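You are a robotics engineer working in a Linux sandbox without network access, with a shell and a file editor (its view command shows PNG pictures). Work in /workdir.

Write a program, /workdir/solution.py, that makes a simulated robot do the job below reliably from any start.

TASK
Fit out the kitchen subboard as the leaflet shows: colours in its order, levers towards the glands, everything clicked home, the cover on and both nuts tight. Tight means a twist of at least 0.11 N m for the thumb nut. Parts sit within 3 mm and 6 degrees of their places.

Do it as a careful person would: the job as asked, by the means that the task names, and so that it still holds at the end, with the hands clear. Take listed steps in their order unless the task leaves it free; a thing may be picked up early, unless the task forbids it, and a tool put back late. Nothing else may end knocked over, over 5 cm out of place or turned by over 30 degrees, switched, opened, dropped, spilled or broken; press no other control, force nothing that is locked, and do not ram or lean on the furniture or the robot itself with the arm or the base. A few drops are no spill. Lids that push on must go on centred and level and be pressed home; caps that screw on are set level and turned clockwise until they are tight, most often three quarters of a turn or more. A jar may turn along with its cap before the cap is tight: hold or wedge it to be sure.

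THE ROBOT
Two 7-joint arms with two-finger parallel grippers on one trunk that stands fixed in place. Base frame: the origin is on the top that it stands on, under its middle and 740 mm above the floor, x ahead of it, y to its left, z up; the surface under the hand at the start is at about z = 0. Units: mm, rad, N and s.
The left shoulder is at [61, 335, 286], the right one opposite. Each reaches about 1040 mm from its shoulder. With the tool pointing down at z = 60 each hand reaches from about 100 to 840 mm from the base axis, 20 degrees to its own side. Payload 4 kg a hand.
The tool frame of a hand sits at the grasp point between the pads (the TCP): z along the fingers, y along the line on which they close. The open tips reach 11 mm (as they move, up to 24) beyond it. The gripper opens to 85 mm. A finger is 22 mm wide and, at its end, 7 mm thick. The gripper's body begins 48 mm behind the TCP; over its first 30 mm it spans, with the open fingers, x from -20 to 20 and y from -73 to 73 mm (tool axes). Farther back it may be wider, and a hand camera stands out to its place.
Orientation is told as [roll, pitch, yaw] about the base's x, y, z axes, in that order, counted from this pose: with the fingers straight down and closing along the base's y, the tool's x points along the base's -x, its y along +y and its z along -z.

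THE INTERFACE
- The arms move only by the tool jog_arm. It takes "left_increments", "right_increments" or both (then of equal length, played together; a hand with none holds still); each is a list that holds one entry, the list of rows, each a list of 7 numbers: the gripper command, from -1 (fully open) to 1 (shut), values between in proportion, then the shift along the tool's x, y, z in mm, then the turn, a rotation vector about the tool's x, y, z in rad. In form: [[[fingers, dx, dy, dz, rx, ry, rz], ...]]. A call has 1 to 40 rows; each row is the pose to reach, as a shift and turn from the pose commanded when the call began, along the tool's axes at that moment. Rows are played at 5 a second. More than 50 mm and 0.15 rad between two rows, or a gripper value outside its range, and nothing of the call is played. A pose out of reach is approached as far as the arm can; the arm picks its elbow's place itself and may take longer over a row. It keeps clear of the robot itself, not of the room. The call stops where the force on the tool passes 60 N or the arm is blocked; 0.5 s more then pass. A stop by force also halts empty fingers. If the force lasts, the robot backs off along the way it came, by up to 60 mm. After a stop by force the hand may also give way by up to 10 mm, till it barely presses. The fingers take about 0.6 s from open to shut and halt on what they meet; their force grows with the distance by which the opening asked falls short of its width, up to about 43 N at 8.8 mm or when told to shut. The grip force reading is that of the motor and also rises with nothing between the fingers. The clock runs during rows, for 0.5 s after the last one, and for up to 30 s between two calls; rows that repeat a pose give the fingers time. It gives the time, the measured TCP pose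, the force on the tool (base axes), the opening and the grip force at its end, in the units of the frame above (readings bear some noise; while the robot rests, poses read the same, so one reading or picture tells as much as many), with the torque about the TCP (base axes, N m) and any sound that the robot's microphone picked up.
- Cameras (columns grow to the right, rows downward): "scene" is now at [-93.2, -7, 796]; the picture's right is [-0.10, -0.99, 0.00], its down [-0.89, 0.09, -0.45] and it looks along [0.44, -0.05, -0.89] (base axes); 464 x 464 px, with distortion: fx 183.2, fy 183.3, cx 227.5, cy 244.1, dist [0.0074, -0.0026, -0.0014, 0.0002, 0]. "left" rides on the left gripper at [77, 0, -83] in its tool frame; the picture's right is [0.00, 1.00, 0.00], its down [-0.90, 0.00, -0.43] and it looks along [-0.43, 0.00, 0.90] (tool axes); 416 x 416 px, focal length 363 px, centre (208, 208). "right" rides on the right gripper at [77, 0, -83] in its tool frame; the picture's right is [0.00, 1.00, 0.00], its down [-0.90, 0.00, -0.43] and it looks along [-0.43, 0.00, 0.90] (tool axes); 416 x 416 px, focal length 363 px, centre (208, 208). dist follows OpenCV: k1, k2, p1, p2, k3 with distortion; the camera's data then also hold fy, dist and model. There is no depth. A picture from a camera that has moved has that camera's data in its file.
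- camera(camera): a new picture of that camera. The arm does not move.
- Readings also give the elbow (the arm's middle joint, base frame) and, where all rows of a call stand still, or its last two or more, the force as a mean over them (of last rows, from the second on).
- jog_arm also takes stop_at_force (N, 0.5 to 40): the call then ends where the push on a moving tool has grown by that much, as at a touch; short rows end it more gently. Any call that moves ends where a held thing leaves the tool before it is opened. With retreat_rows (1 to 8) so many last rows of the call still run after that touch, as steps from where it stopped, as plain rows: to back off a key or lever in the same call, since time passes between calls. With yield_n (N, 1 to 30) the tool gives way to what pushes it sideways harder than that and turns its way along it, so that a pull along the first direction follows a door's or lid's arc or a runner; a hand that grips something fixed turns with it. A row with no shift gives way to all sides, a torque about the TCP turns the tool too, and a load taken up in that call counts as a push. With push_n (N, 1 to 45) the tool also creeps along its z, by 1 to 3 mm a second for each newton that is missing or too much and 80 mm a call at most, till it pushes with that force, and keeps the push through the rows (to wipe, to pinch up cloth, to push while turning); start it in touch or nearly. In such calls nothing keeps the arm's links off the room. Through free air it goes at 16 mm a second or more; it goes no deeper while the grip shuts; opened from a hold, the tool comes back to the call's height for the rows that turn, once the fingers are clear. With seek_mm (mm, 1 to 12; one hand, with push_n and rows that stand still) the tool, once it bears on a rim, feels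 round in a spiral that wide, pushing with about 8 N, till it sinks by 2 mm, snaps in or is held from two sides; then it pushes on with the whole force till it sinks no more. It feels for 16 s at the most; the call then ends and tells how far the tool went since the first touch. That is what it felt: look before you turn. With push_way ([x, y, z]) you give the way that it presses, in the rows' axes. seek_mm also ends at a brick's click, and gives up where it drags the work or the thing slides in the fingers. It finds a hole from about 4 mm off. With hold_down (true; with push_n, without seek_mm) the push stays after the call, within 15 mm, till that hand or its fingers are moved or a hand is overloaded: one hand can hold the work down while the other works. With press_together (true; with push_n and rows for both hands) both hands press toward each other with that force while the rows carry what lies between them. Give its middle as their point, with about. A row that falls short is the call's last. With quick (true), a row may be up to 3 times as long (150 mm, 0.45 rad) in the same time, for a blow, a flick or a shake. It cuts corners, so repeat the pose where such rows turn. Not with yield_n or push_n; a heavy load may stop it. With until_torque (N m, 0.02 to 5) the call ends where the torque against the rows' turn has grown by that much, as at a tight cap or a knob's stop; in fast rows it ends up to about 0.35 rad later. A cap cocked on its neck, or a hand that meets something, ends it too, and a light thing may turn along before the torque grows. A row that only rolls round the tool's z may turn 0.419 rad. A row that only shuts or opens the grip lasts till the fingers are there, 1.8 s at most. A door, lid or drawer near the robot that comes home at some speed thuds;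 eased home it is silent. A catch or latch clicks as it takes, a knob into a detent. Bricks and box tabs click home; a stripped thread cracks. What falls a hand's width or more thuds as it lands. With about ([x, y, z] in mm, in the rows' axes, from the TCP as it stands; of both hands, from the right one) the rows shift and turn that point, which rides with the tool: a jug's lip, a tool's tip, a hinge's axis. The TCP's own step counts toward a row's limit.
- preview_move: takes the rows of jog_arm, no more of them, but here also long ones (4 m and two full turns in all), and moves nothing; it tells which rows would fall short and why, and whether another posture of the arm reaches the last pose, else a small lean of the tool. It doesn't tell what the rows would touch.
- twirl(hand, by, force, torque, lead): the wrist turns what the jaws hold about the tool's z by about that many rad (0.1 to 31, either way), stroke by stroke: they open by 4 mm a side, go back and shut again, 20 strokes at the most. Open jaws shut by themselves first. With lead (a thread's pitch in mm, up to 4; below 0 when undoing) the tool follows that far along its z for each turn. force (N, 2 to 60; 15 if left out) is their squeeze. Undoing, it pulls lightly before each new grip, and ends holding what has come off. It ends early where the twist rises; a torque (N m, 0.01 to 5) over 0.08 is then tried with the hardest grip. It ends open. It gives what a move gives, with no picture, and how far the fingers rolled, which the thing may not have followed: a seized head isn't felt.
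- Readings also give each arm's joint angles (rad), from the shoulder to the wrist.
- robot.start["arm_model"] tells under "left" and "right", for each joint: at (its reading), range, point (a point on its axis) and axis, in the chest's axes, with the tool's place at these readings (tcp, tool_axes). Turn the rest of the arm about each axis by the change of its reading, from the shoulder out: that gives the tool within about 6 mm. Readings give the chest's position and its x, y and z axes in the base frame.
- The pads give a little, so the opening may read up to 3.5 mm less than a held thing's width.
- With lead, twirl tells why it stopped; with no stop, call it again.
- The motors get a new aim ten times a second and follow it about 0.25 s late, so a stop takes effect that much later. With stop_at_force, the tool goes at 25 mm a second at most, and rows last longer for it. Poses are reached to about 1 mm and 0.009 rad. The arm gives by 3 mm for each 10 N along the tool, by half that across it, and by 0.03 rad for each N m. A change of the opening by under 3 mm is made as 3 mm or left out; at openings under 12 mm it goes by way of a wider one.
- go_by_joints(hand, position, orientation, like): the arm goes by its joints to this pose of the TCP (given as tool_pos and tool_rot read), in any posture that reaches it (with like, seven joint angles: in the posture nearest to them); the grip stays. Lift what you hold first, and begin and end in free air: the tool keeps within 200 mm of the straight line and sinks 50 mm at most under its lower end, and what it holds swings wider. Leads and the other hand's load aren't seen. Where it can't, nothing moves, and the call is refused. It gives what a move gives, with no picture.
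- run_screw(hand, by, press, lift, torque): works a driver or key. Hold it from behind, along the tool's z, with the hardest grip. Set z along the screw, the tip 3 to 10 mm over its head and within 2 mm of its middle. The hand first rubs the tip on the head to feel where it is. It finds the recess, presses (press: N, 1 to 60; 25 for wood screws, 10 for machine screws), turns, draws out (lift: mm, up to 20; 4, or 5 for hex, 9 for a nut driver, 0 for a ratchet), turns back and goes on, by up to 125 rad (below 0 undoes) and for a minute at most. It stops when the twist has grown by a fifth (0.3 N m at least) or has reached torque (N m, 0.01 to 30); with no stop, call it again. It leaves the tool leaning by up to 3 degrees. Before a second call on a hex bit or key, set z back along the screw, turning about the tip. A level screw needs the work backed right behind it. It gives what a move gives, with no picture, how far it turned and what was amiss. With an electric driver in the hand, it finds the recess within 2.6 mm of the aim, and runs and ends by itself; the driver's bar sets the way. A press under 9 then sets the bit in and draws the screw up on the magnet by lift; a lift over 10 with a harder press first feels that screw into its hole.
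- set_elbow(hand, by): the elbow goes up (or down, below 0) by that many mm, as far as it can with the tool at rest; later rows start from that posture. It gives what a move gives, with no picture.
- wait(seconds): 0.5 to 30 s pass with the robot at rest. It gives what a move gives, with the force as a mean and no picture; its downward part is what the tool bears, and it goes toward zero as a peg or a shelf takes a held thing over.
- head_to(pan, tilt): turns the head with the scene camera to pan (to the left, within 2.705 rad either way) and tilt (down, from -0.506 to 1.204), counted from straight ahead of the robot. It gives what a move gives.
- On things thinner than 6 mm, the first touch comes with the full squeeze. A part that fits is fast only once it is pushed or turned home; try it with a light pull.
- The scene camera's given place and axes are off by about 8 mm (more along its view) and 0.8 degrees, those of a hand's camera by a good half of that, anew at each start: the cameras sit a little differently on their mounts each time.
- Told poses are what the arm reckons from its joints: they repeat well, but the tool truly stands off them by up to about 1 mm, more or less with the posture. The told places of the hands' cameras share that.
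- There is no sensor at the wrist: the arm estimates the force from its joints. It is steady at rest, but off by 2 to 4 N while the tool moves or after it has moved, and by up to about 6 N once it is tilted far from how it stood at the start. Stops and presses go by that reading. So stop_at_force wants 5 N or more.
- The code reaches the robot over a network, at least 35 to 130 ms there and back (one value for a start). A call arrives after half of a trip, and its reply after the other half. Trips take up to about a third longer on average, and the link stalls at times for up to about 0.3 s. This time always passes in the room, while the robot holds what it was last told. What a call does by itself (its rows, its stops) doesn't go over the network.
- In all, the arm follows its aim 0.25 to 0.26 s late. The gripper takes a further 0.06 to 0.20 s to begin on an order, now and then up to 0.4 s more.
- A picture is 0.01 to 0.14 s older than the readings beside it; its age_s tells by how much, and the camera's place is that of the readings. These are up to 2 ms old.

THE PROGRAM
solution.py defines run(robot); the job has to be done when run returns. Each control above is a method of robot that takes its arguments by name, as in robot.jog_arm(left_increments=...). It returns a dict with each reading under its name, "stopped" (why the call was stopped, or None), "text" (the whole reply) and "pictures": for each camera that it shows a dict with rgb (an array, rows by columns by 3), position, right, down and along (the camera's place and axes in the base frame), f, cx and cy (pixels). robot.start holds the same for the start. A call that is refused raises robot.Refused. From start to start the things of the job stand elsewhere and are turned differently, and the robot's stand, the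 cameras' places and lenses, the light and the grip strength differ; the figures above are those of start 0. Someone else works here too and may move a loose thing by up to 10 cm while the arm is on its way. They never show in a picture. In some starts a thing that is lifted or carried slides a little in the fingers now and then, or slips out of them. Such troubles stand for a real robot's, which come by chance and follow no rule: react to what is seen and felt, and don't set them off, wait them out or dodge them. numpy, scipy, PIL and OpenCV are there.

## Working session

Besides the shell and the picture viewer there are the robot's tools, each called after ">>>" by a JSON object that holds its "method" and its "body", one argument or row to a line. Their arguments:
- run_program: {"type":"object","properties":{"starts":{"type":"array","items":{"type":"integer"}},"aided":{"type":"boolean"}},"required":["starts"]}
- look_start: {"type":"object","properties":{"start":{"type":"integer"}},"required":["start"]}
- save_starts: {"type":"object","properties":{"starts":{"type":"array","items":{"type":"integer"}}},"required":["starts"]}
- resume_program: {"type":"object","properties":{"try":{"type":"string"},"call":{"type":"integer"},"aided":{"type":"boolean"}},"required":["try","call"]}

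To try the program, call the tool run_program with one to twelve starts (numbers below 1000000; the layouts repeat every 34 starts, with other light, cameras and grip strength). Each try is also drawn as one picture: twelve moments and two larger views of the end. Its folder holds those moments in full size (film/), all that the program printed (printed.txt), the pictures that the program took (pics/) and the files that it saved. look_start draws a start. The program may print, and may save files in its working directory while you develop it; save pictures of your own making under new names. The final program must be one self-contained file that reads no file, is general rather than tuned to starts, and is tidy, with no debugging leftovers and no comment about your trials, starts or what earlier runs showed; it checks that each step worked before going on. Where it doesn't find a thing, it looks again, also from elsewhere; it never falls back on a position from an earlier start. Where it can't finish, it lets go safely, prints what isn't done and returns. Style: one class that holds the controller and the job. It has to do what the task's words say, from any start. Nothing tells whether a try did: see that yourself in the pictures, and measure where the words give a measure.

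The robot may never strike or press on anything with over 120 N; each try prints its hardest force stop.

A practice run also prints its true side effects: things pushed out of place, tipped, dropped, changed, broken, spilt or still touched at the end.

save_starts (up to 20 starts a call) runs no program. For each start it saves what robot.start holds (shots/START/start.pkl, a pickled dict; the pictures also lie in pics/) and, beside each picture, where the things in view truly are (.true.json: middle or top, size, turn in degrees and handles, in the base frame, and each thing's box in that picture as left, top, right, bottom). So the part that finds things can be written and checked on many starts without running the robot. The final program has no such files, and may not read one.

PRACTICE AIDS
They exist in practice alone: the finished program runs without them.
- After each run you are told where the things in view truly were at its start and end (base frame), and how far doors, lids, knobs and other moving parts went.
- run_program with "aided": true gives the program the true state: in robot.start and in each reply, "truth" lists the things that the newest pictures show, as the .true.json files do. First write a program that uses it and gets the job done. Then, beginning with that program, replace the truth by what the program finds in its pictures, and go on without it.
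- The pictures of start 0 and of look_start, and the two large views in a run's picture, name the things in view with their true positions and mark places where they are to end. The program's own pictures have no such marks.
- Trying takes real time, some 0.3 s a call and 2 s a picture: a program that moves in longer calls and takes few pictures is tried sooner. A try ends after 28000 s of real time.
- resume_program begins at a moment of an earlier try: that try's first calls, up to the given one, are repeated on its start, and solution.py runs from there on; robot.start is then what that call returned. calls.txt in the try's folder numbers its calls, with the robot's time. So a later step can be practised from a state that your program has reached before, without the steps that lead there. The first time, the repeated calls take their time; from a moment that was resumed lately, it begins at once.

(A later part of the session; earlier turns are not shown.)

```bash
cd /workdir; cat dev/src/00_head.py dev/src/10_shapes.py dev/src/20_robot.py
```

```text
"""Fits out the kitchen subboard: bars, glands, rail modules, end bracket, cover and nuts.

The head camera finds the enclosure and the leaflet. Each hand camera is calibrated on the
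enclosure and then finds the parts by matching their shapes. Every part is looked at closely,
stood up or moved to an open spot if need be, measured in the fingers, fitted by touch and checked.

Lengths are in mm and poses are 4 x 4 matrices, in the base frame unless said otherwise. The
enclosure's own frame has x along the rail, y from the glands to the bar holders, and z up.
"""
import itertools
import math
from functools import lru_cache
from types import SimpleNamespace as Record

import cv2
import numpy as np
from scipy.sparse.csgraph import dijkstra
from scipy.spatial.transform import Rotation

# ------------------------------------------------------------------------------------- geometry

X, Y, Z = np.eye(3)
TOOL_DOWN = np.diag([-1.0, 1.0, -1.0, 1.0])
MOST_PLANES = 14


def pose(position=(0, 0, 0), turn=(0, 0, 0)):
    """A pose from a position and a rotation vector."""
    result = np.eye(4)
    result[:3, :3] = cv2.Rodrigues(np.asarray(turn, float))[0]
    result[:3, 3] = position
    return result


def turned(axis, angle):
    return pose(turn=axis * angle)


def inverse(frame):
    result = np.eye(4)
    result[:3, :3] = frame[:3, :3].T
    result[:3, 3] = -frame[:3, 3] @ frame[:3, :3]
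    return result


def moved(frame, points):
    return np.asarray(points) @ frame[:3, :3].T + frame[:3, 3]


def turn_of(frame):
    return Rotation.from_matrix(frame[:3, :3]).as_rotvec()


def apart(first, second):
    """The distance and the angle between two poses."""
    cosine = (np.sum(first[:3, :3] * second[:3, :3]) - 1) / 2
    return math.dist(first[:3, 3], second[:3, 3]), math.acos(min(1.0, max(-1.0, cosine)))


def wrapped(angle):
    return (angle + math.pi) % math.tau - math.pi


def between(start, end, step, angle_step=0.14):
    """Poses on the straight way from one pose to another, without the first."""
    distance, angle = apart(start, end)
    count = max(1, math.ceil(max(distance / step, angle / angle_step)))
    shift, turn = (end - start)[:3, 3], turn_of(inverse(start) @ end)
    return [pose(share * shift) @ start @ pose(turn=share * turn) for share in np.arange(1, count + 1) / count]


def grid(*axes):
    return np.stack(np.meshgrid(*axes, indexing="ij"), -1).reshape(-1, len(axes))


def prism(outline, span, paint, axis=2):
    """A solid: the convex hull of an outline, drawn out along an axis."""
    ring = cv2.convexHull(np.float32(outline))[:, 0].astype(float)
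    order = ([2, 0, 1], [0, 2, 1], [0, 1, 2])[axis]
    low, high = (np.c_[ring, np.full(len(ring), end)][:, order] for end in sorted(span))
    middle, along = (low + high).mean(0) / 2, np.eye(3)[axis]
    normals = np.vstack([-along, along, np.cross(np.roll(low, -1, 0) - low, along)])
    anchors = np.vstack([low[0], high[0], low])
    normals *= np.sign(((anchors - middle) * normals).sum(1))[:, None]
    normals /= np.linalg.norm(normals, axis=1)[:, None]
    bevels = np.delete(np.vstack([np.eye(3), -np.eye(3)]), (axis, axis + 3), 0)
    planes = np.vstack([np.c_[normals, (normals * anchors).sum(1)], np.c_[bevels, (low @ bevels.T).max(0)]])
    edges = np.stack([np.vstack([low, high, low]),
                      np.vstack([np.roll(low, -1, 0), np.roll(high, -1, 0), high])], 1)
    return Record(planes=planes, corners=np.vstack([low, high]), edges=edges, paint=paint)


def block(x, y, z, paint):
    """A solid box. Each side is a pair of limits, or a number for a span around zero."""
    x, y, z = (side if isinstance(side, tuple) else (-side, side) for side in (x, y, z))
    return prism(list(itertools.product(x, y)), z, paint)


def chamfered(solid, insets):
    """A box that tapers from its underside down to z = 0, by some insets in x and y."""
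    ring = solid.corners[:4]
    foot = (ring - np.sign(ring - ring.mean(0)) * (*insets, 0)) * (1, 1, 0)
    normals = np.cross(np.roll(foot, -1, 0) - foot, ring - foot)
    normals *= -np.sign(normals[:, 2:]) / np.linalg.norm(normals, axis=1)[:, None]
    edges = np.stack([np.vstack([foot, foot]), np.vstack([np.roll(foot, -1, 0), ring])], 1)
    return Record(planes=np.vstack([(0, 0, -1, 0), solid.planes[1:], np.c_[normals, (normals * foot).sum(1)]]),
                  corners=np.vstack([foot, solid.corners]), edges=np.vstack([edges, solid.edges]), paint=solid.paint)


def column(x, y, radius, z, paint):
    angles = np.arange(12) * math.tau / 12
    return prism(np.c_[x + radius * np.cos(angles), y + radius * np.sin(angles)], z, paint)


def body_of(solids):
    """Solids stacked into arrays for casting rays."""
    centres = np.array([solid.corners.mean(0) for solid in solids])
    return Record(
        planes=np.array([np.resize(solid.planes, (MOST_PLANES, 4)) for solid in solids]),
        paints=np.array([solid.paint for solid in solids]), centres=centres,
        radii=np.array([np.linalg.norm(solid.corners - centre, axis=1).max()
                        for solid, centre in zip(solids, centres)]))


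def placed(frame, body):
    normals = body.planes[..., :3] @ frame[:3, :3].T
    planes = np.dstack([normals, body.planes[..., 3] + normals @ frame[:3, 3]])
    return Record(planes=planes, paints=body.paints, centres=moved(frame, body.centres),
                  radii=body.radii)


def grown(body, margin):
    return Record(planes=body.planes + (0, 0, 0, margin), paints=body.paints, centres=body.centres,
                  radii=body.radii + 2 * margin)


def joined(bodies):
    return Record(**{name: np.concatenate([getattr(body, name) for body in bodies])
                     for name in ("planes", "paints", "centres", "radii")})


def beam(start, end, radius):
    """A round bar between two points, as a body."""
    way = np.subtract(end, start)
    length = np.linalg.norm(way)
    axis = np.cross(Z, way) + 1e-9 * X
    frame = pose(start, axis / np.linalg.norm(axis) * math.acos(way[2] / length))
    return placed(frame, body_of([column(0, 0, radius, (0, length), OTHER)]))


def cast(body, origins, rays, margin=0.0):
    """Where unit rays first meet a body grown by a margin: distance, paint and face normal."""
    origins, rays = np.broadcast_arrays(origins, rays)
    ahead = rays @ body.centres.T - (rays * origins).sum(1)[:, None]
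    squared = (body.centres ** 2).sum(1) - 2 * origins @ body.centres.T
    squared += (origins ** 2).sum(1)[:, None] - ahead ** 2
    ray, solid = np.nonzero(squared < (body.radii + 2 * margin + 0.1) ** 2)
    planes = body.planes[solid]
    slope = np.einsum("nkj,nj->nk", planes[..., :3], rays[ray])
    slope[abs(slope) < 1e-9] = 1e-9
    steps = (planes[..., 3] + margin - np.einsum("nkj,nj->nk", planes[..., :3], origins[ray])) / slope
    entries = np.where(slope < 0, steps, -np.inf)
    entry, leave = entries.max(1), np.where(slope > 0, steps, np.inf).min(1)
    hits = np.nonzero((entry < leave) & (leave > 0))[0]
    hits = hits[np.argsort(-entry[hits])]
    distance, paint = np.full(len(rays), 1e6), np.full(len(rays), TABLE)
    normal = np.zeros((len(rays), 3))
    distance[ray[hits]] = np.maximum(entry[hits], 0)
    paint[ray[hits]] = body.paints[solid[hits]]
    normal[ray[hits]] = planes[hits, entries[hits].argmax(1), :3]
    return distance, paint, normal


def gaps(body, points, reach=30.0):
    """How far each point is from a body, up to reach; below zero inside it."""
    squared = (points ** 2).sum(1)[:, None] - 2 * points @ body.centres.T + (body.centres ** 2).sum(1)
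    point, solid = np.nonzero(squared < (body.radii + reach) ** 2)
    planes = body.planes[solid]
    beyond = np.einsum("nkj,nj->nk", planes[..., :3], points[point]) - planes[..., 3]
    result = np.full(len(points), float(reach))
    np.minimum.at(result, point, beyond.max(1))
    return result


def heights(body, points, margin):
    """How high a body grown by a margin reaches over or under each point; 0 on the bare table."""
    return np.maximum(2000 - cast(body, points * (1, 1, 0) + 2000 * Z, -Z, margin)[0], 0)


def along_edges(solids, spacing):
    """Points spread along the edges of solids, and the edges' directions there."""
    edges = np.vstack([solid.edges for solid in solids])
    ways = edges[:, 1] - edges[:, 0]
    lengths = np.linalg.norm(ways, axis=1)
    counts = np.round(lengths / spacing + 0.25).astype(int)
    index = np.repeat(np.arange(len(edges)), counts)
    shares = np.concatenate([(np.arange(count) + 0.5) / max(count, 1) for count in counts])
    return edges[index, 0] + ways[index] * shares[:, None], ways[index] / lengths[index, None]


def outline_points(solids, spacing):
    return np.vstack([along_edges(solids, spacing)[0]] + [solid.corners for solid in solids])


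# ---------------------------------------------------------------------------------------- shapes

TABLE, WHITE, GREY, DARK, BRASS, RED, GREEN, BLUE, YELLOW, ORANGE, TINT, OTHER, STEEL = range(13)
COLOUR_NAMES = {None: "", DARK: "black ", RED: "red ", GREEN: "green ", BLUE: "blue ",
                YELLOW: "yellow ", ORANGE: "orange "}
SIDES = (-1, 1)
TABLE_X, TABLE_Y = (-700, 700), (-400, 480)
NOTCHES, HOLDERS, STUDS = (-63, -21, 21, 63), {BLUE: -42, GREEN: 42}, ((-116, -64), (116, 64))


def shape(name, solids, spacing, grips=(), ups=(Z,), tints=(None,), folds=1):
    """A thing's model, with its origin under its middle.

    grips: the face pairs that may be pinched, as (axis, limits in x, y and z).
    ups: its axes that may point up when it lies on the table.
    tints: the colours that its TINT solids come in. folds: its symmetry about z.
    """
    corners = np.vstack([solid.corners for solid in solids])
    low, high = corners.min(0), corners.max(0)
    return Record(name=name, body=body_of(solids), edges=along_edges(solids, spacing),
                  outline=outline_points(solids, 3 * spacing), low=low, high=high,
                  middle=(low + high) / 2, radius=np.linalg.norm(high - low) / 2, tints=tints,
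                  grips=[(axis, np.array(limits, float)) for axis, *limits in grips], folds=folds,
                  ups=ups, spacing=spacing,
                  symmetries=[turned(Z, math.tau * k / folds) for k in range(folds)])


def rail_feet(half, outer, paint):
    outline = ((17.8, 5), (17.8, 1.5), (19.3, 0), (outer - 1.5, 0), (outer, 1.5), (outer, 5))
    return [prism([(side * y, z) for y, z in outline], (-half, half), paint, 0) for side in SIDES]


def module_shape(name, half, lever, label, tints):
    width = (-half, half)
    solids = [block(half, 42.5, (5, 49), WHITE), block(half, 22.3, (48, 68), WHITE),
              block(lever, (-17, -7.5), (68, 76), TINT), block(half - 1.2, label, (67, 68.1), TINT),
              block(half - 1.2, (-18, 1), (67, 68.1), DARK)] + rail_feet(half, 42.5, WHITE)
    grips = [(1, width, (-22.3, 22.3), (49, 68)), (0, width, (-22.3, 22.3), (20, 68)),
             (0, width, (-42.5, 42.5), (5, 49))]
    grips += [(2, width, ends, (0, 49)) for ends in ((-42.5, -23), (23, 42.5))]
    return shape(name, solids, 2, grips, (Z, X, -X, Y, -Y), tints)


def enclosure_shape():
    solids = [block(140, 90, (0, 4), GREY), block(140, (87, 90), (0, 30), GREY),
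              block(140, (-90, -87), (0, 10), GREY), block(131.5, 12.5, (0, 5), OTHER),
              block((-118, -108.5), 22, (8.5, 40), GREY), block(108, (-57, -45), (0, 4.2), WHITE)]
    cuts = [-140] + [x + side * 11.3 for x in NOTCHES for side in SIDES] + [140]
    solids += [block(span, (-90, -87), (0, 30), GREY) for span in zip(cuts[::2], cuts[1::2])]
    for side in SIDES:
        solids += [block((side * 137, side * 140), 90, (0, 30), GREY),
                   block(131.5, (side * 12.5, side * 17.5), (10.5, 11.5), OTHER)]
        solids += [block((side * 140, side * 157), (y - 12, y + 12), (0, 4), GREY) for y in (-60, 60)]
    for colour, x in HOLDERS.items():
        solids += [block((x - 31.6, x + 31.6), (51.4, 72.6), (0, 18), GREY),
                   block((x - 20, x + 20), (58, 66), (17, 18.1), colour)]
        for side in SIDES:
            solids.append(block((x + side * 28.5, x + side * 31.6), (51.4, 72.6), (0, 22), GREY))
            solids += [block((x + side * 12, x + side * 31.6), y, (0, 22), GREY)
                       for y in ((51.4, 54.5), (69.5, 72.6))]
    for x, y in STUDS:
        solids += [column(x, y, 8.1, (0, 57), GREY), column(x, y, 2.8, (57, 71.5), OTHER)]
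    return shape("enclosure", solids, 4)


def cover_shape():
    solids = []
    for side in SIDES:
        solids += [block(140, (side * 23.3, side * 90), (29.5, 32.5), WHITE),
                   block((side * 109, side * 140), 90, (29.5, 32.5), WHITE),
                   block(140, (side * 87, side * 90), (0, 32.5), WHITE),
                   block((side * 137, side * 140), 90, (0, 32.5), WHITE),
                   block(29, (side * 47.2, side * 57.2), (32.5, 46), WHITE),
                   column(side * 116, side * 64, 3.9, (31, 32.6), OTHER)]
    ribs = [(1, (-29, 29), ends, (32.5, 46)) for ends in ((-57.2, -47.2), (47.2, 57.2))]
    return shape("cover", solids, 5, ribs, folds=2)


def gland_shape():
    solids = [chamfered(block(10.7, 2.9, (2.5, 20), DARK), (1.9, 0.1))]
    solids += [chamfered(block(14, (side * 1.85, side * 5.5), (2.5, 20), DARK), (0.5, 0.9)) for side in SIDES]
    grips = [(axis, (-14, 14), (-5.5, 5.5), (0, 20)) for axis in (1, 0, 2)]
    return shape("gland", solids, 1.5, grips, (Z, Y, X), folds=2)


ENCLOSURE, COVER, GLAND = enclosure_shape(), cover_shape(), gland_shape()
BREAKER = module_shape("breaker", 8.75, 5.8, (10.5, 21), (GREEN, BLUE, ORANGE, YELLOW))
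MODULE = module_shape("module", 17.75, 15, (13.8, 20.8), (RED, DARK))
BAR = shape("bar", [chamfered(block(28, 7, (1.5, 13), TINT), (0.9, 0.8)), block(26, 4, (13, 21), BRASS)]
            + [column(x, 0, 3.9, (20, 21.1), STEEL) for x in range(-20, 21, 10)], 2,
            [(axis, (-28, 28), (-7, 7), (0, 13)) for axis in (1, 0)]
            + [(2, (-26, 26), (-4, 4), (0, 21))], (Z, Y, -Z), (BLUE, GREEN), folds=2)
BRACKET = shape("end bracket", [block(5, 26, (5, 34), GREY)] + rail_feet(5, 26, GREY), 2,
                [(axis, (-5, 5), (-26, 26), (0, 34)) for axis in (1, 0, 2)], (Z, X, Y, -Z), folds=2)
NUT = shape("thumb nut", [column(0, 0, 12.9, (5, 16), DARK), column(0, 0, 7, (0, 5), DARK),
                          column(0, 0, 3.2, (15, 16.1), OTHER)], 1.5,
            [(1, (-6, 6), (-12.5, 12.5), (5, 16)), (2, (-7, 7), (-7, 7), (0, 16))], (Z, -Z, X), folds=12)
LEAFLET = shape("leaflet", [prism([(0, 0), (4, 0), (153, 263), (149, 265)], (-210, 210), WHITE, 0),
                            block(210, (0, 193), (0, 3), WHITE)]
                + [prism([(6, 3), (180, 3), (130, 220)], (x - 1, x + 1), WHITE, 0) for x in (-145, 145)], 10)
KINDS = (COVER, MODULE, BREAKER, BAR, BRACKET, NUT, GLAND)
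WALLS = body_of([block((-800, -750), 1500, (-100, 1500), OTHER), block(1500, (480, 530), (-100, 1500), OTHER)])
TABLE_TOP = body_of([block(1500, 1500, (-200, 0), TABLE)])


def leaflet_steps():
    """The parts in the leaflet's order, each with its seat in the enclosure's frame.

    entry: how far over its seat a part is still clear. aside: how far to the right it comes down.
    early: how far over its seat it may first bear when it is in line. force: what takes it home.
    """
    def step(model, tint, place, entry, early, force, aside=0.0):
        return Record(shape=model, tint=tint, seat=pose(place), entry=entry, early=early, force=force, aside=aside)

    steps = [step(BAR, tint, (x, 62, 18), 7, 1.5, 45) for tint, x in HOLDERS.items()]
    steps += [step(GLAND, None, (x, -88.5, 10), 23, 2, 25) for x in NOTCHES]
    row = [(MODULE, RED, 36), (MODULE, DARK, 36)]
    row += [(BREAKER, tint, 18) for tint in (GREEN, GREEN, BLUE, BLUE, BLUE, ORANGE, YELLOW, YELLOW)]
    left = -108
    for model, tint, width in row + [(BRACKET, None, 10.5)]:
        steps.append(step(model, tint, (left + width / 2, 0, 6.5), 8, 2, 45, aside=3))
        left += width
    steps.append(step(COVER, None, (0, 0, 30), 19, 1, 20))
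    return steps + [step(NUT, None, (x, y, 62.5), 12, 5.5, 5) for x, y in STUDS]


# ----------------------------------------------------------------------------------------- robot

SHOULDERS = {"left": np.array([61.0, 335.0, 286.0]), "right": np.array([61.0, -335.0, 286.0])}
MIRROR = {"left": 1, "right": -1}
UPPER_ARM, FOREARM, HAND_LENGTH = 421.0, 314.4, 309.5
NEAREST_WRIST, FARTHEST_WRIST = 252.0, 722.0
WIDEST_OPENING = 85.0
MAST = np.array([(0, 0, 90), (-160, 0, 780)])
TRUNK = joined([body_of([block((-105, 70), 28, (84, 103), OTHER)]), beam(*MAST, 17),
                beam((0, 0, 0), (0, 0, 85), 45), beam((-72, 0, 85), (-72, 0, 127), 18)]
               + [beam((60, 330 * side, 0), (60, 330 * side, 220), 49) for side in SIDES]
               + [beam(shoulder - 70 * Z, shoulder + 50 * Z, 58) for shoulder in SHOULDERS.values()])


def tip_reach(opening):
    """How far the fingertips stand out beyond the TCP."""
    return 57.15 * math.sqrt(1 - (opening / 114.3 - 0.0924) ** 2) - 32.4


@lru_cache(None)
def hand_model(opening):
    """The gripper with its camera and wrist, in the tool frame."""
    tip, pad = tip_reach(opening), opening / 2
    fingers = []
    links = [block(20, 22, (-100, -48), OTHER), column(0, 0, 40, (-170, -99), OTHER),
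             column(0, 0, 48, (-350, -170), OTHER), block((-56, -32), 19, (-119, -79), OTHER),
             block((66, 99), 14, (-114, -81), OTHER), block((35, 85), 46, (-166, -141), OTHER)]
    knuckle = [(pad + 1, tip - 37), (pad + 13, tip - 37), (pad + 31, tip - 43),
               (max(pad + 31, 66), -60), (68, -93), (6, -93)]
    for side in SIDES:
        fingers += [block(11, (side * pad, side * (pad + 7.5)), (tip - 37.5, tip), OTHER),
                    block(11, (side * (pad + 7), side * (pad + 12.5)), (tip - 37, tip - 7), OTHER)]
        links.append(prism([(side * y, z) for y, z in knuckle], (-19.5, 19.5), OTHER, 0))
    tips = outline_points(fingers, 5)
    return Record(body=body_of(fingers + links), fingers=body_of(fingers + links[-2:]),
                  corners=outline_points(fingers + links[-2:], 99), sparse=outline_points(fingers + links, 99),
                  points=np.vstack([tips, outline_points(links[-2:], 9),
                                    outline_points(links[:-2], 24)]))


def postures(hand, tools):
    """Joint angles with the elbow up for tool poses, and how far they are within the arm's limits."""
    wrists = tools[:, :3, 3] - HAND_LENGTH * tools[:, :3, 2] - SHOULDERS[hand]
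    span, bearing = np.linalg.norm(wrists, axis=1), np.arctan2(wrists[:, 1], wrists[:, 0])
    bend = np.arccos(np.clip((span ** 2 - UPPER_ARM ** 2 - FOREARM ** 2) / (2 * UPPER_ARM * FOREARM), -1, 1))
    slope = np.arccos(wrists[:, 2] / span)
    lean = slope - np.arctan2(FOREARM * np.sin(bend), UPPER_ARM + FOREARM * np.cos(bend))
    forearms = Rotation.from_euler("ZY", np.c_[bearing, lean + bend]).as_matrix()
    local = forearms.transpose(0, 2, 1) @ tools[:, :3, :3]
    swing, pitch = np.arctan2(local[:, 1, 2], local[:, 0, 2]), np.arccos(np.clip(local[:, 2, 2], -1, 1))
    roll = np.arctan2(-local[:, 2, 1], local[:, 2, 0])
    play = np.min([2.85 - abs(bearing), 1.9 - abs(swing), pitch - 0.2, 1.9 - pitch, 2.8 - abs(roll)], 0)
    links = SHOULDERS[hand] + wrists - np.linspace(0, FOREARM, 6)[:, None, None] * forearms[:, :, 2]
    to_mast = np.hypot(links[..., 0] - np.interp(links[..., 2], MAST[:, 2], MAST[:, 0]), links[..., 1]).min(0)
    ease = np.min([span - NEAREST_WRIST, FARTHEST_WRIST - span, 150 * play, to_mast - 80], 0)
    side = MIRROR[hand]
    return np.c_[-side * bearing, lean, 0 * lean, bend, side * swing, pitch, side * roll], ease


def reachable(hand, tools):
    return postures(hand, np.array(tools))[1].min() > 0


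def chain_of(model, chest):
    """An arm's joints and tool in the base frame, from the robot's own model of it."""
    tool = pose(model["tcp"])
    tool[:3, :3] = Rotation.from_matrix(np.transpose(model["tool_axes"])).as_matrix()
    return Record(at=np.array(model["at"]), points=moved(chest, model["point"]), tool=chest @ tool,
                  axes=np.array(model["axis"]) @ chest[:3, :3].T)


def limbs(chain, angles):
    """The shoulder, the elbow, the wrist and the tool's pose for some joint angles."""
    frame, joints = np.eye(4), []
    for point, axis, change in zip(chain.points, chain.axes, angles - chain.at):
        joints.append(moved(frame, point))
        frame = frame @ pose(point, axis * change) @ pose(-point)
    return joints[1], joints[3], joints[5], frame @ chain.tool


def drawn_in(hand, bearing, yaw=None, radius=280, height=340):
    """An upright tool pose close to the shoulder; with no yaw, the camera faces outward."""
    position = SHOULDERS[hand] * (1, 1, 0) + (radius * math.cos(bearing), radius * math.sin(bearing), height)
    return pose(position, Z * (bearing + math.pi if yaw is None else yaw)) @ TOOL_DOWN


def bearing_of(hand, tool):
    """The direction of a tool's wrist from the shoulder, and the tool's yaw."""
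    dx, dy, _ = tool[:3, 3] - HAND_LENGTH * tool[:3, 2] - SHOULDERS[hand]
    return math.atan2(dy, dx), math.atan2(-tool[0, 1], tool[1, 1])
```

```bash
cd /workdir; cat dev/src/30_vision.py dev/src/35_edges.py
```

```text
# ---------------------------------------------------------------------------------------- vision

NOMINAL_MOUNT = pose((77, 0, -83), -0.4445 * Y) @ turned(Z, math.pi / 2)


def view_of(picture):
    """A picture without distortion, with its camera's told pose."""
    camera = pose(picture["position"])
    axes = np.transpose([picture["right"], picture["down"], picture["along"]])
    camera[:3, :3] = Rotation.from_matrix(axes).as_matrix()
    focal = np.array([picture["f"], picture.get("fy", picture["f"])])
    centre = np.array([picture["cx"], picture["cy"]]) - 0.5
    rgb = np.ascontiguousarray(picture["rgb"], np.uint8)
    if "dist" in picture:
        lens = np.array([[focal[0], 0, centre[0]], [0, focal[1], centre[1]], [0, 0, 1]])
        rgb = cv2.undistort(rgb, lens, np.array(picture["dist"], float))
    return Record(camera=camera, focal=focal, centre=centre, rgb=rgb, size=np.array(rgb.shape[1::-1]))


def projected(view, points, camera=None):
    """The pixels of points; far outside the picture for those behind the camera."""
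    camera = view.camera if camera is None else camera
    local = (points - camera[:3, 3]) @ camera[:3, :3]
    return local[..., :2] / np.maximum(local[..., 2:], 1e-3) * view.focal + view.centre


def rays_through(view, pixels, camera=None):
    camera = view.camera if camera is None else camera
    rays = np.c_[(pixels - view.centre) / view.focal, np.ones(len(pixels))] @ camera[:3, :3].T
    return rays / np.linalg.norm(rays, axis=1)[:, None]


def within(view, pixels, border=0):
    return ((pixels >= border) & (pixels <= view.size - 1 - border)).all(-1)


def looked_up(image, pixels, channels=Ellipsis):
    """The values of an image at the pixels nearest to those given."""
    columns, rows = (np.clip(pixels[..., k] + 0.5, 0, image.shape[1 - k] - 1).astype(int) for k in (0, 1))
    return image[rows, columns, channels]


def laid_out(view, points, places, frame=np.eye(4)):
    """The pixels of model points, for each of the places (x, y, yaw) in a frame that it may lie at."""
    lens = np.diag([*view.focal, 1.0])
    lens[:2, 2] = view.centre
    x, y, z, origin = (lens @ (inverse(view.camera) @ frame)[:3]).T[:, :, None]
    cosine, sine = np.cos(places[:, 2]), np.sin(places[:, 2])
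    columns = (cosine * x + sine * y, cosine * y - sine * x, z, origin + places[:, 0] * x + places[:, 1] * y)
    image = np.float32(np.dstack(np.broadcast_arrays(*columns))) @ np.float32(np.c_[points, np.ones(len(points))].T)
    return np.moveaxis(image[:2] / np.maximum(image[2], 1e-3), 0, 2)


def on_table(place):
    return pose((place[0], place[1], 0), place[2] * Z)


def overview(view):
    """How colourless and how light each pixel is, compared with the table ahead of the robot."""
    logs = np.log(view.rgb + np.float32(8))
    warmth, light = logs[..., 0] - logs[..., 2], logs.mean(2)
    ahead = projected(view, grid(np.arange(100, 500, 8), np.arange(-400, 400, 8), [0]))
    table = looked_up(warmth, ahead) > np.percentile(looked_up(warmth, ahead), 40)
    warmth, light = (image - np.median(looked_up(image, ahead[table])) for image in (warmth, light))
    return np.clip(-2 * warmth, 0, 1), light


def spot_enclosure(view):
    """Likely poses of the enclosure in a head picture, best first; each may be back to front."""
    plain, light = overview(view)
    pattern = np.ones((49, 69), np.float32)
    pattern[5:-5, 5:-5] = 0
    pattern /= -pattern.sum()
    pattern[8:-8, 8:-8] = 1 / (33 * 53)
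    steps = np.arange(-900.0, 901, 5)
    found = []
    for yaw in np.radians(np.arange(0, 180, 2.5)):
        points = moved(turned(Z, yaw), np.dstack([*np.meshgrid(steps, steps), np.full((361, 361), 20)]))
        pixels = projected(view, points)
        score, glare = (cv2.matchTemplate(looked_up(image, pixels), pattern, cv2.TM_CCORR)
                        for image in (plain, light))
        score -= 0.6 * np.maximum(glare, 0)
        score[points[24:-24, 34:-34, 0] < 100] = -1
        row, across = np.unravel_index(score.argmax(), score.shape)
        found.append((score.max(), *points[row + 24, across + 34, :2], yaw))
    return [on_table(place) for _, *place in sorted(found, reverse=True)]


def spot_leaflet(view, enclosure):
    """The score and the pose of the leaflet behind the enclosure in a head picture."""
    plain, light = overview(view)
    white = plain * np.clip(1 + 1.5 * light, 0, 1)
    slope = np.array([[1, 0, 0], [0, 0.49, 0.87]])
    across, up = np.linspace(-190, 190, 16), np.linspace(15, 290, 10)
    inner = np.vstack([grid(across, [8, 150, 296]), grid([-202, 202], up)]) @ slope
    outer = np.vstack([grid(across, [-12], [0]), np.vstack([grid(across, [316]), grid([-222, 222], up)]) @ slope])
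    best = (-1, None)
    for yaw in np.radians(np.arange(-24, 25, 2)):
        places = grid(np.arange(-180, 181, 6), np.arange(90, 280, 6), [yaw])
        inside, outside = (looked_up(white, laid_out(view, points, places, enclosure))
                           for points in (inner, outer))
        scores = inside.mean(1) - outside.mean(1)
        if scores.max() > best[0]:
            best = (scores.max(), enclosure @ on_table(places[scores.argmax()]))
    return best


OPPONENTS = np.float32([[1, 1, 1], [3, -3, 0], [1.2, 1.2, -2.4]]) / 3
EDGE_BINS = 8
NO_ROBOT = np.full((1, 1), np.inf)
# How readily a fitted pose may shift along and turn about three axes.
ON_TABLE = np.array([10, 10, 0.1, 0.0005, 0.0005, 0.2])
HELD_FAST = np.array([0.03, 1, 0.15, 0.001, 0.001, 0.001])
SLIDING = np.array([1, 1, 0.15, 0.001, 0.001, 0.03])
NEARLY_KNOWN = np.array([0.3, 0.3, 0.05, 0.0003, 0.0003, 0.001])


def depth_map(view, body, margin):
    """The distance to a body at each pixel, in steps of four pixels."""
    columns, rows = (np.arange(1.5, side, 4) for side in view.size)
    rays = rays_through(view, grid(rows, columns)[:, ::-1])
    depth = np.float32(cast(body, view.camera[:3, 3], rays, margin)[0]).reshape(len(rows), -1)
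    return cv2.resize(depth, tuple(view.size.tolist()), interpolation=cv2.INTER_NEAREST)


def edge_responses(view, spread):
    """For each edge direction, how well an edge of it shows within some pixels; from 0 to 1."""
    image = cv2.GaussianBlur(view.colours, (0, 0), 0.7)
    dx, dy = (cv2.Sobel(image, cv2.CV_32F, k, 1 - k, scale=1 / 8) for k in (1, 0))
    xx, xy, yy = (dx * dx).sum(2), (dx * dy).sum(2), (dy * dy).sum(2)
    strength = np.sqrt(np.hypot(xx - yy, 2 * xy)) / (image[..., 0] + 30)
    strength = np.clip((strength - 0.012) / 0.05, 0, 1)
    double = np.arctan2(2 * xy, xx - yy)
    disc = cv2.getStructuringElement(cv2.MORPH_ELLIPSE, (2 * spread + 1,) * 2)
    return np.dstack([cv2.dilate(strength * np.maximum(np.cos(double - math.tau * k / EDGE_BINS), 0) ** 2, disc)
                      for k in range(EDGE_BINS)])


def edge_bin(normals):
    return np.round(np.arctan2(normals[..., 1], normals[..., 0]) * EDGE_BINS / math.pi).astype(int) % EDGE_BINS


def in_sight(view, points, world=None):
    """Which points lie in a picture with neither the robot nor a given body before them."""
    pixels, rays = projected(view, points), points - view.camera[:3, 3]
    ranges = np.linalg.norm(rays, axis=1)
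    seen = within(view, pixels, 4) & (ranges < looked_up(view.robot, pixels))
    if world is not None:
        rays = rays[seen] / ranges[seen, None]
        seen[seen] = cast(world, view.camera[:3, 3], rays, 1.0)[0] > ranges[seen] - 4
    return seen


def shown_edges(view, model, frame, world=None):
    """The points of a model that make edges in a view, with their pixels and the edges' normals."""
    camera = inverse(frame) @ view.camera
    points, ways = model.edges
    rays = points - camera[:3, 3]
    ranges = np.linalg.norm(rays, axis=1)
    seen = cast(model.body, camera[:3, 3], rays / ranges[:, None], -0.02)[0] > ranges - 0.3
    seen[seen] = in_sight(view, moved(frame, points[seen]), world)
    points, pixels = points[seen], projected(view, points[seen], camera)
    along = projected(view, points + ways[seen], camera) - pixels
    lengths = np.linalg.norm(along, axis=1)
    normals = along[:, ::-1] * (-1, 1) / (lengths[:, None] + 1e-9)
    rays = [rays_through(view, pixels + 0.2 * side * normals, camera) for side in SIDES]
    (near, paint, facing), (far, other_paint, other_facing) = (cast(model.body, camera[:3, 3], ray) for ray in rays)
    step = abs(((rays[0] * near[:, None] - rays[1] * far[:, None]) * facing).sum(1))
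    shown = (paint != other_paint) | ((facing * other_facing).sum(1) < 0.8) | (step > 1.5)
    shown &= lengths * ranges[seen] > 0.35 * view.focal[0]
    outward = (far > 1e5).astype(int) - (near > 1e5)
    return Record(points=points[shown], pixels=pixels[shown], normals=normals[shown], outward=outward[shown])


def matched_edges(view, model, frame, radius, world=None):
    """A model's edges in a view, each with the place and weight of the nearest edge of the picture."""
    edges = shown_edges(view, model, frame, world)
    if not len(edges.points):
        edges.offsets = edges.lines = edges.weights = np.zeros(0)
        return edges
    steps = np.arange(-radius - 1, radius + 1.01, 0.25)
    across = edges.pixels[:, None] + steps[:, None] * edges.normals[:, None]
    along = edges.normals[:, None, ::-1] * (-1, 1)
    before, middle, after = (cv2.remap(view.colours, np.float32(across + k * along), None, cv2.INTER_CUBIC)
                             for k in (-1.5, 0, 1.5))
    profile = (before + middle + after) / 3
    slope = np.linalg.norm(profile[:, 4:] - profile[:, :-4], axis=2)
    aslant = np.linalg.norm(after - before, axis=2)[:, 2:-2] / 3
    contrast = (slope - aslant) / (profile[:, 2:-2, 0] + 30)
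    steps = steps[2:-2]
    peaks = (slope[:, 1:-1] >= slope[:, :-2]) & (slope[:, 1:-1] > slope[:, 2:])
    merit = peaks * np.sqrt(np.clip(contrast[:, 1:-1], 0, 0.4)) * np.exp(-(steps[1:-1] / radius) ** 2)
    best, rows = merit.argmax(1) + 1, np.arange(len(merit))
    left, top, right = (slope[rows, best + k] for k in (-1, 0, 1))
    edges.offsets = steps[best] + np.clip((left - right) / np.minimum(left - 2 * top + right, -1e-6), -1, 1) / 8
    edges.lines = (edges.pixels * edges.normals).sum(1) + edges.offsets
    edges.weights = (merit.max(1) > 0) * np.clip((contrast[rows, best] - 0.02) / 0.08, 0, 1)
    return edges


def edge_errors(view, edges, frame, centre):
    """The errors of matched edges in pixels, and their slopes as the model and as the camera move."""
    points = moved(frame, edges.points)
    local = moved(inverse(view.camera), points)
    errors = (projected(view, points) * edges.normals).sum(1) - edges.lines
    flat = edges.normals * view.focal / local[:, 2:]
    slope = np.c_[flat, -(flat * local[:, :2]).sum(1) / local[:, 2]]
    outer = slope @ view.camera[:3, :3].T
    return errors, np.c_[outer, np.cross(points - centre, outer)], -np.c_[slope, np.cross(local, slope)]


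def robust_step(errors, slopes, weights, scale, spread, so_far):
    """The change that best cancels errors, heedless of outliers and within an expected spread."""
    step, prior = np.zeros(len(spread)), 1 / np.square(spread)
    for _ in range(4):
        trust = weights / (1 + ((errors + slopes @ step) / scale) ** 2)
        step = -np.linalg.solve(slopes.T @ (slopes * trust[:, None]) + np.diag(prior),
                                slopes.T @ (trust * errors) + prior * so_far)
    return step


def nudged(frame, centre, step):
    """A pose shifted, and turned about a point."""
    return pose(centre + step[:3], step[3:]) @ pose(-centre) @ frame


def fitted(views, model, frame, reaches=(3.5, 2, 1.2, 0.6), spread=ON_TABLE, world=None, axes=np.eye(3)):
    """The pose that lays a model's edges on those of the pictures, sought within shrinking reaches.

    spread: how readily it may shift along and turn about the given axes.
    """
    basis, so_far = np.kron(np.eye(2), axes), np.zeros(6)
    for reach in reaches:
        centre, parts = moved(frame, model.middle), []
        for view in views:
            radius = round(max(1.5, reach * view.focal[0] / math.dist(view.camera[:3, 3], centre)) * 2) / 2
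            edges = matched_edges(view, model, frame, radius, world)
            parts.append((*edge_errors(view, edges, frame, centre)[:2], edges.weights,
                          np.full(len(edges.points), 0.3 * radius)))
        errors, slopes, weights, scales = map(np.concatenate, zip(*parts))
        step = robust_step(errors, slopes @ basis, weights, scales, spread, so_far)
        frame, so_far = nudged(frame, centre, basis @ step), so_far + step
    return frame


def support(edges):
    """The share of matched edges that the picture shows in their places."""
    return (edges.weights * np.exp(-(edges.offsets / 0.9) ** 2)).sum() / max(len(edges.points), 1)


def best_nearby(views, model, frame, shifts, turns, axes=np.eye(3), world=None):
    """Of a pose's neighbours in the plane of the first two axes, the one whose edges show best."""
    plane = pose(moved(frame, model.middle))
    plane[:3, :3] = axes
    places = grid(shifts, shifts, turns)
    scores = np.zeros(len(places))
    for view in views:
        edges = shown_edges(view, model, frame, world)
        some = slice(None, None, len(edges.points) // 200 + 1)
        pixels = laid_out(view, moved(inverse(plane) @ frame, edges.points[some]), places, plane)
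        scores += looked_up(edge_responses(view, 1), pixels, edge_bin(edges.normals[some])).sum(1)
    return plane @ on_table(places[scores.argmax()]) @ inverse(plane) @ frame


def found_in_fingers(view, model, frame, fingers):
    """The pose of a held thing, which may have slid or turned between the fingers.

    Only edges across the picture tell of that, and they tell little of a shift along the line of sight.
    """
    def evidence(guess):
        edges = matched_edges(view, model, guess, 2, fingers)
        return (edges.weights * np.exp(-(edges.offsets / 1.2) ** 2) - 0.3) @ edges.normals[:, 1] ** 2

    axes = view.tool[:3, [2, 0, 1]]
    fast = fitted([view], model, frame, (1.5, 1, 0.6), HELD_FAST, fingers, axes)
    guesses = [best_nearby([view], model, frame, np.arange(-reach, reach + 1), np.radians(np.arange(-turn, turn + 1, 1.5)),
                           axes, fingers) for reach, turn in ((3, 3), (7, 6), (13, 18))]
    slid = max((fitted([view], model, guess, (1.5, 1, 0.6), SLIDING, fingers, axes) for guess in guesses), key=evidence)
    before, after = (moved(guess, model.middle) - view.camera[:3, 3] for guess in (frame, slid))
    plain = np.linalg.norm(np.cross(before, after)) > 1.2 * np.linalg.norm(before) or apart(frame, slid)[1] > 0.045
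    return slid if plain and evidence(slid) > 1.3 * evidence(fast) + 2 else fast


def calibrated(views, mount, enclosure):
    """A hand camera's mount and the enclosure's pose from several views; None if too few show it."""
    matches = []
    for view in views:
        frame = best_nearby([view], ENCLOSURE, enclosure, np.arange(-26, 27, 2), np.radians(np.arange(-5, 6)))
        frame = fitted([view], ENCLOSURE, frame, (4, 3, 2, 1), np.array([10, 10, 10, 0.02, 0.02, 0.05]))
        edges = matched_edges(view, ENCLOSURE, frame, 1.5)
        if support(edges) > 0.4 and len(edges.points) > 150:
            matches.append((view, edges))
    if len(matches) < 4:
        return None
    spread = np.r_[30, 30, 10, 0.003, 0.003, 0.1, [6] * 3, [0.012] * 3,
                   ([0.3] * 3 + [0.001] * 3) * len(matches)]
    so_far, weights = np.zeros(len(spread)), np.concatenate([edges.weights for _, edges in matches]) / 4
    for scale in (20, 5, 1, 0.5, 0.5):
        errors, slopes = [], []
        for k, (view, edges) in enumerate(matches):
            own = slice(12 + 6 * k, 18 + 6 * k)
            view.camera = view.tool @ mount @ pose(*so_far[own].reshape(2, 3))
            error, by_model, by_camera = edge_errors(view, edges, enclosure, enclosure[:3, 3])
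            slope = np.c_[by_model, by_camera, np.zeros((len(error), len(spread) - 12))]
            slope[:, own] = by_camera
            errors.append(error)
            slopes.append(slope)
        step = robust_step(np.concatenate(errors), np.vstack(slopes), weights, scale, spread, so_far)
        enclosure = nudged(enclosure, enclosure[:3, 3], step[:6])
        mount, so_far = mount @ pose(step[6:9], step[9:12]), so_far + step
    return mount, enclosure
```

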